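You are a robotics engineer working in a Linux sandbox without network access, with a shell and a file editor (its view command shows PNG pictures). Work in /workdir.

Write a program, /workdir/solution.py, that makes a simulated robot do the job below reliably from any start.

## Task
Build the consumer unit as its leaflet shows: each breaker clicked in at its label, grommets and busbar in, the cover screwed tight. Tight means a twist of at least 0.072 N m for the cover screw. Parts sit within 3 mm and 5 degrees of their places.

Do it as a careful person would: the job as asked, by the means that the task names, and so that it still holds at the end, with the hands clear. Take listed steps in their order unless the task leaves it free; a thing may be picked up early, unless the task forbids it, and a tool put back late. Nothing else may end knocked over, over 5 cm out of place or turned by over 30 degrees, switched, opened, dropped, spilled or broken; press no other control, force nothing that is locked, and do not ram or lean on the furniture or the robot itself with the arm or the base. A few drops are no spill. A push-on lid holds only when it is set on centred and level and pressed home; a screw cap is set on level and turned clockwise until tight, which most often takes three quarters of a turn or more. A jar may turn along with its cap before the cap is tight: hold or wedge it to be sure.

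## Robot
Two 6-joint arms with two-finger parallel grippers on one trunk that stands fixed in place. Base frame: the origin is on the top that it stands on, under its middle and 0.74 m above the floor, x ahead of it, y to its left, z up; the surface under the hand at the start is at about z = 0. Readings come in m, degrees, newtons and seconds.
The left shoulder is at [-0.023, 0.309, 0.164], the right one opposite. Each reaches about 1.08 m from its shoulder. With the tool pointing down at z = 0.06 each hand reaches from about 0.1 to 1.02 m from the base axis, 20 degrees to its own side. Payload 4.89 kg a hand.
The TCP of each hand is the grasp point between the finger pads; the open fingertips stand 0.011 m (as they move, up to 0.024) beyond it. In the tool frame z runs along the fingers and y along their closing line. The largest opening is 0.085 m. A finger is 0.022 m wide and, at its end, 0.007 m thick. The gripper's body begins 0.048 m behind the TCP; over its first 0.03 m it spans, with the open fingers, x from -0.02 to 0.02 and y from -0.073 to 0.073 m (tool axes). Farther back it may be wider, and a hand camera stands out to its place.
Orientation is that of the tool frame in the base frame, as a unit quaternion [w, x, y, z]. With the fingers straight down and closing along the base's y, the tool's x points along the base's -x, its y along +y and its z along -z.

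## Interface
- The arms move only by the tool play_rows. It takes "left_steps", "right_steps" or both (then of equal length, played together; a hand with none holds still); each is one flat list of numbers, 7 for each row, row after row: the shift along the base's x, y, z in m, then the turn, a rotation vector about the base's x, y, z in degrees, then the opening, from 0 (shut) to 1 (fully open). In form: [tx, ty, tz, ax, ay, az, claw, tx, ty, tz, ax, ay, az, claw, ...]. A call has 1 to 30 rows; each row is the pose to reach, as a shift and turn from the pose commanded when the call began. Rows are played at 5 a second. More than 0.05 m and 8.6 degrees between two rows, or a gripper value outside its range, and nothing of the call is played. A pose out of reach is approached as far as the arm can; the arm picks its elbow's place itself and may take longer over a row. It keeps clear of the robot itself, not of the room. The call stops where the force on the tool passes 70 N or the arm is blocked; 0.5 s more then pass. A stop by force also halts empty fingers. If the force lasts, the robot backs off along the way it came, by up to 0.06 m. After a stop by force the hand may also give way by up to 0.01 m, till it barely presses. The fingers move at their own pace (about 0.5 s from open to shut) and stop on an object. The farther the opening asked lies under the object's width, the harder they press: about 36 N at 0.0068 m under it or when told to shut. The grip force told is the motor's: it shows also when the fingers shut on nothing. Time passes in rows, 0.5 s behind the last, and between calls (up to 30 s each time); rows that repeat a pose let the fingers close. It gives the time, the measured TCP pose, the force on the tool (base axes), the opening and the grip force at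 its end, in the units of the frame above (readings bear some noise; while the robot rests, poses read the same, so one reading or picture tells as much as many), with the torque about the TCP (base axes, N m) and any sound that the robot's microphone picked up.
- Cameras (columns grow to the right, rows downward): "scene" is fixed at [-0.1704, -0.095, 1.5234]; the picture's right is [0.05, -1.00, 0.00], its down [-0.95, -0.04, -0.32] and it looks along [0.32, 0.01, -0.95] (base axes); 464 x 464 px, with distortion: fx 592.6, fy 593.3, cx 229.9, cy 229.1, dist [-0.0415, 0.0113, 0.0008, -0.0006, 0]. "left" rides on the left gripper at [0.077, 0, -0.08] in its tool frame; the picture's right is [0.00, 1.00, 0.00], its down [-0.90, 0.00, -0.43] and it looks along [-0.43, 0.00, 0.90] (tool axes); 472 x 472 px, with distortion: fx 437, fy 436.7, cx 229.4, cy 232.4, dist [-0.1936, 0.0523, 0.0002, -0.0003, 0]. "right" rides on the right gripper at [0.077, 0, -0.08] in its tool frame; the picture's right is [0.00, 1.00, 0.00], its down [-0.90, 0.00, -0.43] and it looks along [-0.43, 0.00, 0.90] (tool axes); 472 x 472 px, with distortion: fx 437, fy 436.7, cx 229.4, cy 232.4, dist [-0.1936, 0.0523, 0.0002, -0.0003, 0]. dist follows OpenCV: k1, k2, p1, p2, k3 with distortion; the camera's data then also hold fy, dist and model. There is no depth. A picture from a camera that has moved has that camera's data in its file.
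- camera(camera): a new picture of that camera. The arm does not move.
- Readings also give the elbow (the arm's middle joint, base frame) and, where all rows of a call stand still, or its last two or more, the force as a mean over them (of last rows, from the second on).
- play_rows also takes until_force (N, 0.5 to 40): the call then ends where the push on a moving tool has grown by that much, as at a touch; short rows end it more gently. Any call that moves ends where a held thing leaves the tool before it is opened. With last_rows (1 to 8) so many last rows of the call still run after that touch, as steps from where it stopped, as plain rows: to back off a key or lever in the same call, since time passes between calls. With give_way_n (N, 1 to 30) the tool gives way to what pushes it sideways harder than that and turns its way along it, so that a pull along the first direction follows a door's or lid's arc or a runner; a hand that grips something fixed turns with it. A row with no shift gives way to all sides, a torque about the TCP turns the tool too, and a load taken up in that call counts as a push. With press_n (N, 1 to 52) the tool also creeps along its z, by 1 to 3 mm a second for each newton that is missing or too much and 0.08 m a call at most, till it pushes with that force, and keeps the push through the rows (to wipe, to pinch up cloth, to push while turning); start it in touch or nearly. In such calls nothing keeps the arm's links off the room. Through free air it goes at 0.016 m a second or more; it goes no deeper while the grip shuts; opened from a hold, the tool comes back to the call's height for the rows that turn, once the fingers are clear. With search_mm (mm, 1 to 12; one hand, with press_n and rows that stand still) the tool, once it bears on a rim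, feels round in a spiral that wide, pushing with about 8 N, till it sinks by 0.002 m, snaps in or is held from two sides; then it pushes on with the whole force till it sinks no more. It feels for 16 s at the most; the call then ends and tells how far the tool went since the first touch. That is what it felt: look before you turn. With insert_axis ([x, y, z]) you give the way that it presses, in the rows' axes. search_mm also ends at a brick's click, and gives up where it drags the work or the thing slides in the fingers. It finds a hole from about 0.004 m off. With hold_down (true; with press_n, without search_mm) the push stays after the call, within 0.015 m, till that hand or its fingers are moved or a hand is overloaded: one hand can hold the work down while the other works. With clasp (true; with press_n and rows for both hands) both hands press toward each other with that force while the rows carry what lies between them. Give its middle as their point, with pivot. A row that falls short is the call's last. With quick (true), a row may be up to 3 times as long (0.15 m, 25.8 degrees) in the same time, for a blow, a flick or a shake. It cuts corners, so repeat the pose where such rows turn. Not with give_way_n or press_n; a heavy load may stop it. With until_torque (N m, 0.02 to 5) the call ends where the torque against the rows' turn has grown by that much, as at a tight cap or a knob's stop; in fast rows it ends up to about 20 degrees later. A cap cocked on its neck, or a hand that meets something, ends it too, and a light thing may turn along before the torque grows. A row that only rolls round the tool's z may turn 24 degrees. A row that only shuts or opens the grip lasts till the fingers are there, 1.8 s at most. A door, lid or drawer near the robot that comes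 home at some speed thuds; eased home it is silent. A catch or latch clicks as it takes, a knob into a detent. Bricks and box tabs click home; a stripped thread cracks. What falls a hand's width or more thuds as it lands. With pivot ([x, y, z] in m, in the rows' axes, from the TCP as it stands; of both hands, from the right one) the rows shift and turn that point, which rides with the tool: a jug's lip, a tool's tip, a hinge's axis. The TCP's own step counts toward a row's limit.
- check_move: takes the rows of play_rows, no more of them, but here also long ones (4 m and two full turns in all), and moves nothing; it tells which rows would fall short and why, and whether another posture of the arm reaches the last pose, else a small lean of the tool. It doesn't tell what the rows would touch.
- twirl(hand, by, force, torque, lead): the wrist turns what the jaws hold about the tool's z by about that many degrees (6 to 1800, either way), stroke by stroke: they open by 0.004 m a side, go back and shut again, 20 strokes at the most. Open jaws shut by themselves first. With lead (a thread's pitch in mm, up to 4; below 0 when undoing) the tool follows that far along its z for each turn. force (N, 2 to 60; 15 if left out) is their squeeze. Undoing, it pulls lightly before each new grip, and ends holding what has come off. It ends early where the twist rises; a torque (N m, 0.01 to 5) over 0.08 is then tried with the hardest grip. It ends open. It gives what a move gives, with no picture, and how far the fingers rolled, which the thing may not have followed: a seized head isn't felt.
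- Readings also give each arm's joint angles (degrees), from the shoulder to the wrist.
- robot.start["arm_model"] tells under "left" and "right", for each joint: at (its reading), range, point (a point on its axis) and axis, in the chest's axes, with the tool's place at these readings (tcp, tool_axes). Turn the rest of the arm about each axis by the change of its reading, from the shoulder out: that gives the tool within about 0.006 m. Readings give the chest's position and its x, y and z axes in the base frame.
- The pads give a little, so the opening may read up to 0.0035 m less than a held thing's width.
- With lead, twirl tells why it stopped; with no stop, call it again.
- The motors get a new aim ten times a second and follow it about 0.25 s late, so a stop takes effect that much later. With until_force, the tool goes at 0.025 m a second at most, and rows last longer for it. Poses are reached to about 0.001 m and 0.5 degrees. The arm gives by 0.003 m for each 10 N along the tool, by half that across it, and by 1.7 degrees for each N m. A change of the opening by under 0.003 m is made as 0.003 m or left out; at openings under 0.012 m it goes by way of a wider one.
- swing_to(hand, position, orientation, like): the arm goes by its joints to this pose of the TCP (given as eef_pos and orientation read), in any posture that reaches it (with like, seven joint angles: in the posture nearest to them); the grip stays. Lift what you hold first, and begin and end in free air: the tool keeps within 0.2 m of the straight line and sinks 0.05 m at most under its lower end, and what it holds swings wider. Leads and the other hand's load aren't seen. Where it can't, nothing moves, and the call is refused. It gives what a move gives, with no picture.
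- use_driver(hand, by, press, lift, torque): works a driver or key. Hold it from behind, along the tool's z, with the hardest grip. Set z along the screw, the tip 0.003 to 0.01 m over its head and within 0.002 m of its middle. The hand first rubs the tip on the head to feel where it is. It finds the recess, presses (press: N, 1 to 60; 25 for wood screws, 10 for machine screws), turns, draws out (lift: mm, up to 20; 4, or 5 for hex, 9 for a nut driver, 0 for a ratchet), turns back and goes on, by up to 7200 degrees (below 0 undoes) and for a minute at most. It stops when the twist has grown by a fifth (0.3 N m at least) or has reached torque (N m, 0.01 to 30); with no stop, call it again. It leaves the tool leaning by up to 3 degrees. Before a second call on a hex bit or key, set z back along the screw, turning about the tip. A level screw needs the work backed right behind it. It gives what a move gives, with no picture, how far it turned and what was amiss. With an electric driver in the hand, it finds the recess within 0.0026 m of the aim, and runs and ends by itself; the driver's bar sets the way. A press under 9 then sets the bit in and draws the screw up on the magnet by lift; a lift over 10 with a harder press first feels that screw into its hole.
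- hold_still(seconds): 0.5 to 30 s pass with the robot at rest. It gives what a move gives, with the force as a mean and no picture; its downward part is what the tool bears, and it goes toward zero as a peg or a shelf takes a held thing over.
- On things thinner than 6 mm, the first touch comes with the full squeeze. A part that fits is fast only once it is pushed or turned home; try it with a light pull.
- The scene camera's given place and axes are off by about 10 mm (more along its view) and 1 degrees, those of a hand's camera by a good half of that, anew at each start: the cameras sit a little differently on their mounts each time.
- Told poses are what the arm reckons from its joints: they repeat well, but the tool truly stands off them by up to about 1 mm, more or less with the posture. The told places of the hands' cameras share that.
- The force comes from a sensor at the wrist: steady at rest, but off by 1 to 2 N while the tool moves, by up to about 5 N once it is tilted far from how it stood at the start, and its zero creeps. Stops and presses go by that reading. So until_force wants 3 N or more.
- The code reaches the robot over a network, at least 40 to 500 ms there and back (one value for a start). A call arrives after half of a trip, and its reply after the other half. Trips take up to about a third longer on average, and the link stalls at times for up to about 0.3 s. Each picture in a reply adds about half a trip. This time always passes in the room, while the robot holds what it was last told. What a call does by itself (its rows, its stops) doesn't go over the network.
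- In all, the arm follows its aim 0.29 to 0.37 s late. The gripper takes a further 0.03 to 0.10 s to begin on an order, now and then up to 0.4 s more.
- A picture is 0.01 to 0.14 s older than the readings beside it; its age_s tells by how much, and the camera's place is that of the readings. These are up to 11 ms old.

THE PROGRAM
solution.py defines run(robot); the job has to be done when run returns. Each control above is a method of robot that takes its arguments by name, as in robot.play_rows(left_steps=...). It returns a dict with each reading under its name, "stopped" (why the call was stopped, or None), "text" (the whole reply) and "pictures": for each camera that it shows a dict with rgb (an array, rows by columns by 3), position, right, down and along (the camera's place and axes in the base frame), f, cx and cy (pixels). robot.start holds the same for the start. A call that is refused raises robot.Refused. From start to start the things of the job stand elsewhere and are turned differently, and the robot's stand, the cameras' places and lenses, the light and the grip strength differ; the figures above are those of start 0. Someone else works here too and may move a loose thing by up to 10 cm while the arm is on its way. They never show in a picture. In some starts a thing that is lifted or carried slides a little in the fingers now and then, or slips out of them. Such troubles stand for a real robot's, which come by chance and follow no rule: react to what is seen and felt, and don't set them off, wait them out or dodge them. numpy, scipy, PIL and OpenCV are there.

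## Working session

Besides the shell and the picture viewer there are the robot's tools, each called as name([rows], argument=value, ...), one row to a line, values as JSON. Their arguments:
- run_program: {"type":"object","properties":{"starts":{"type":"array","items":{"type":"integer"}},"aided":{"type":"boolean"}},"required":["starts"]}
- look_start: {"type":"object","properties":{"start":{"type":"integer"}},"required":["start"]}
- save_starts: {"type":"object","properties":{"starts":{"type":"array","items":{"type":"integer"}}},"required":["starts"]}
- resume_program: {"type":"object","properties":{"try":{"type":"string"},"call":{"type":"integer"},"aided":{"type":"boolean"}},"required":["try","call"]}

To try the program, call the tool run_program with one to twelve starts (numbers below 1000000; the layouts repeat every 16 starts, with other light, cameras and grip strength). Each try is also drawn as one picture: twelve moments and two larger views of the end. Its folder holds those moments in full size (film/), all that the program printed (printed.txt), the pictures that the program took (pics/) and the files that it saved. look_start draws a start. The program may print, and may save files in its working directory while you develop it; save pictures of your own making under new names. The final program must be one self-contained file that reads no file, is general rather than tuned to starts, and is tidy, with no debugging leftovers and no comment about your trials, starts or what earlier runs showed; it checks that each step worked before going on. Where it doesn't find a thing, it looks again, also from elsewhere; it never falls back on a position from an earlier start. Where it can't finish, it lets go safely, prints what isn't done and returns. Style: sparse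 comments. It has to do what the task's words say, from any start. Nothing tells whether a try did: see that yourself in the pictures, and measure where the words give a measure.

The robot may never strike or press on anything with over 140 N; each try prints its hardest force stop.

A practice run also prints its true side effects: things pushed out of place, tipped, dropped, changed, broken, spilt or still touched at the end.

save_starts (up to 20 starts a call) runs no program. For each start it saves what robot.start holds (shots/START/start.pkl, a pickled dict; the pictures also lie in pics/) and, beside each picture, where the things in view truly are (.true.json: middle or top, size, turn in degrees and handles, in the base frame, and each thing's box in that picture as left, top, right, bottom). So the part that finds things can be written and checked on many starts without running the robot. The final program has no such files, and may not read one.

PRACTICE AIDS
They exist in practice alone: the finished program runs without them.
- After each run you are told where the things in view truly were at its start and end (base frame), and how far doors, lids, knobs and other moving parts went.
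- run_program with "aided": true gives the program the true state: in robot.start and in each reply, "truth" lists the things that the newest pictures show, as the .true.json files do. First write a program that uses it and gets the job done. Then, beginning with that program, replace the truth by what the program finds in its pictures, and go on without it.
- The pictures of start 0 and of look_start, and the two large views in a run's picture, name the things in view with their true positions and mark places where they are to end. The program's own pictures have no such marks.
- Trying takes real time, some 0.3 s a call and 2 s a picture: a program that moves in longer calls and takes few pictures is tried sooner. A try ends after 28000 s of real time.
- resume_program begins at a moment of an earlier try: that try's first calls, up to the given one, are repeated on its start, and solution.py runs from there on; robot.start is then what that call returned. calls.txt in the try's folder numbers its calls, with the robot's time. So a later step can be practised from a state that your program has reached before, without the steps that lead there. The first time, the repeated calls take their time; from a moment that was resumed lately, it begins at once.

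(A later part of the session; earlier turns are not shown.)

View /workdir/v/a.png

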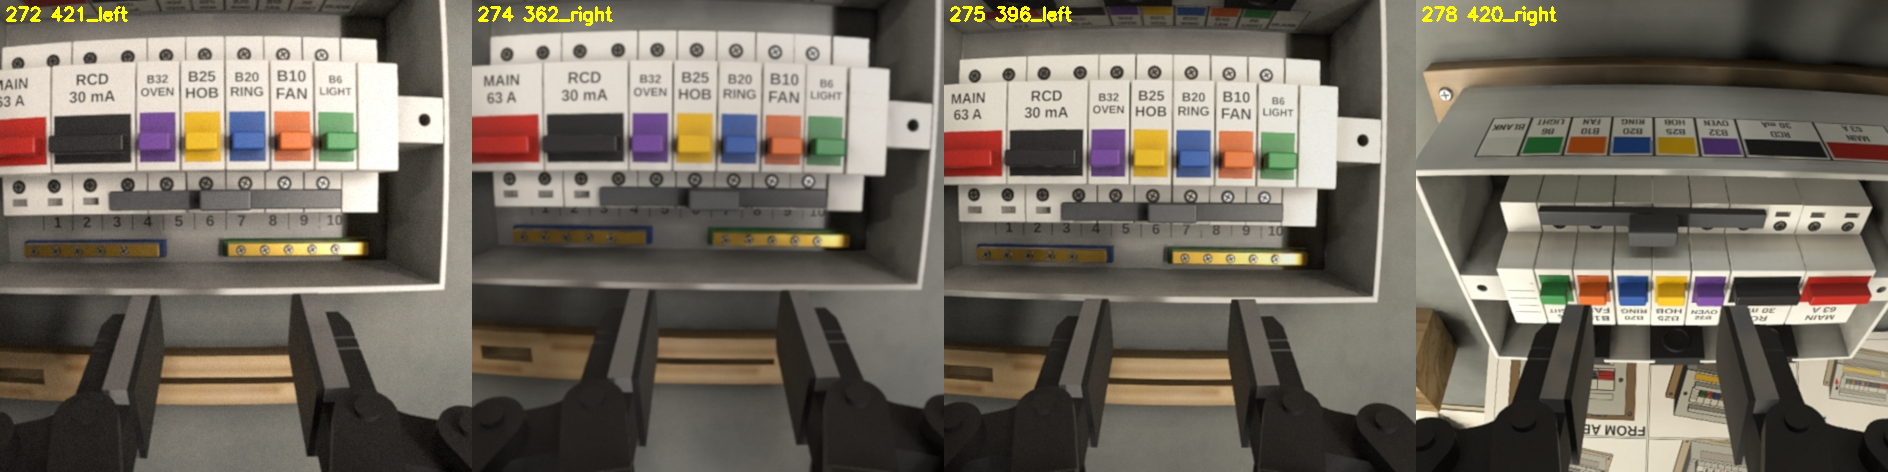

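View /workdir/runs/079_start270/pics/414_left.png

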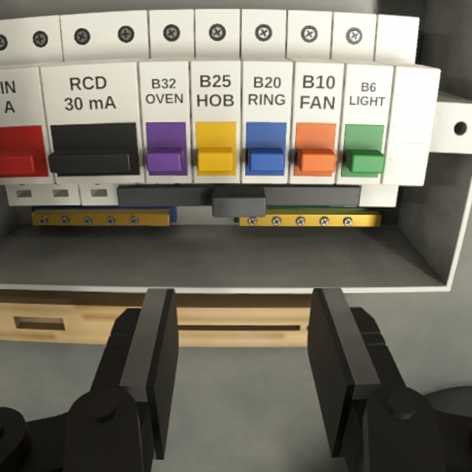

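```bash
cd /workdir; cmp solution.py runs/080_start278/solution.py && echo unchanged; python3 -m py_compile solution.py && echo compiles; cat runs/079_*/printed.txt runs/080_*/printed.txt | sort | uniq -c
```

```text
unchanged
compiles
     14 The consumer unit is built.
      2 Trying again: something is in the way of the earth leakage breaker.
      1 Trying again: the earth leakage breaker slipped.
      1 Trying again: the grommet has moved.
      1 Trying again: the grommet slipped.
      1 Trying again: the grommet won't go in.
      1 Trying again: the lighting breaker slipped.
      3 Trying again: the main switch slipped.
      1 Trying again: the oven breaker slipped.
      2 Trying again: the screw slipped.
```

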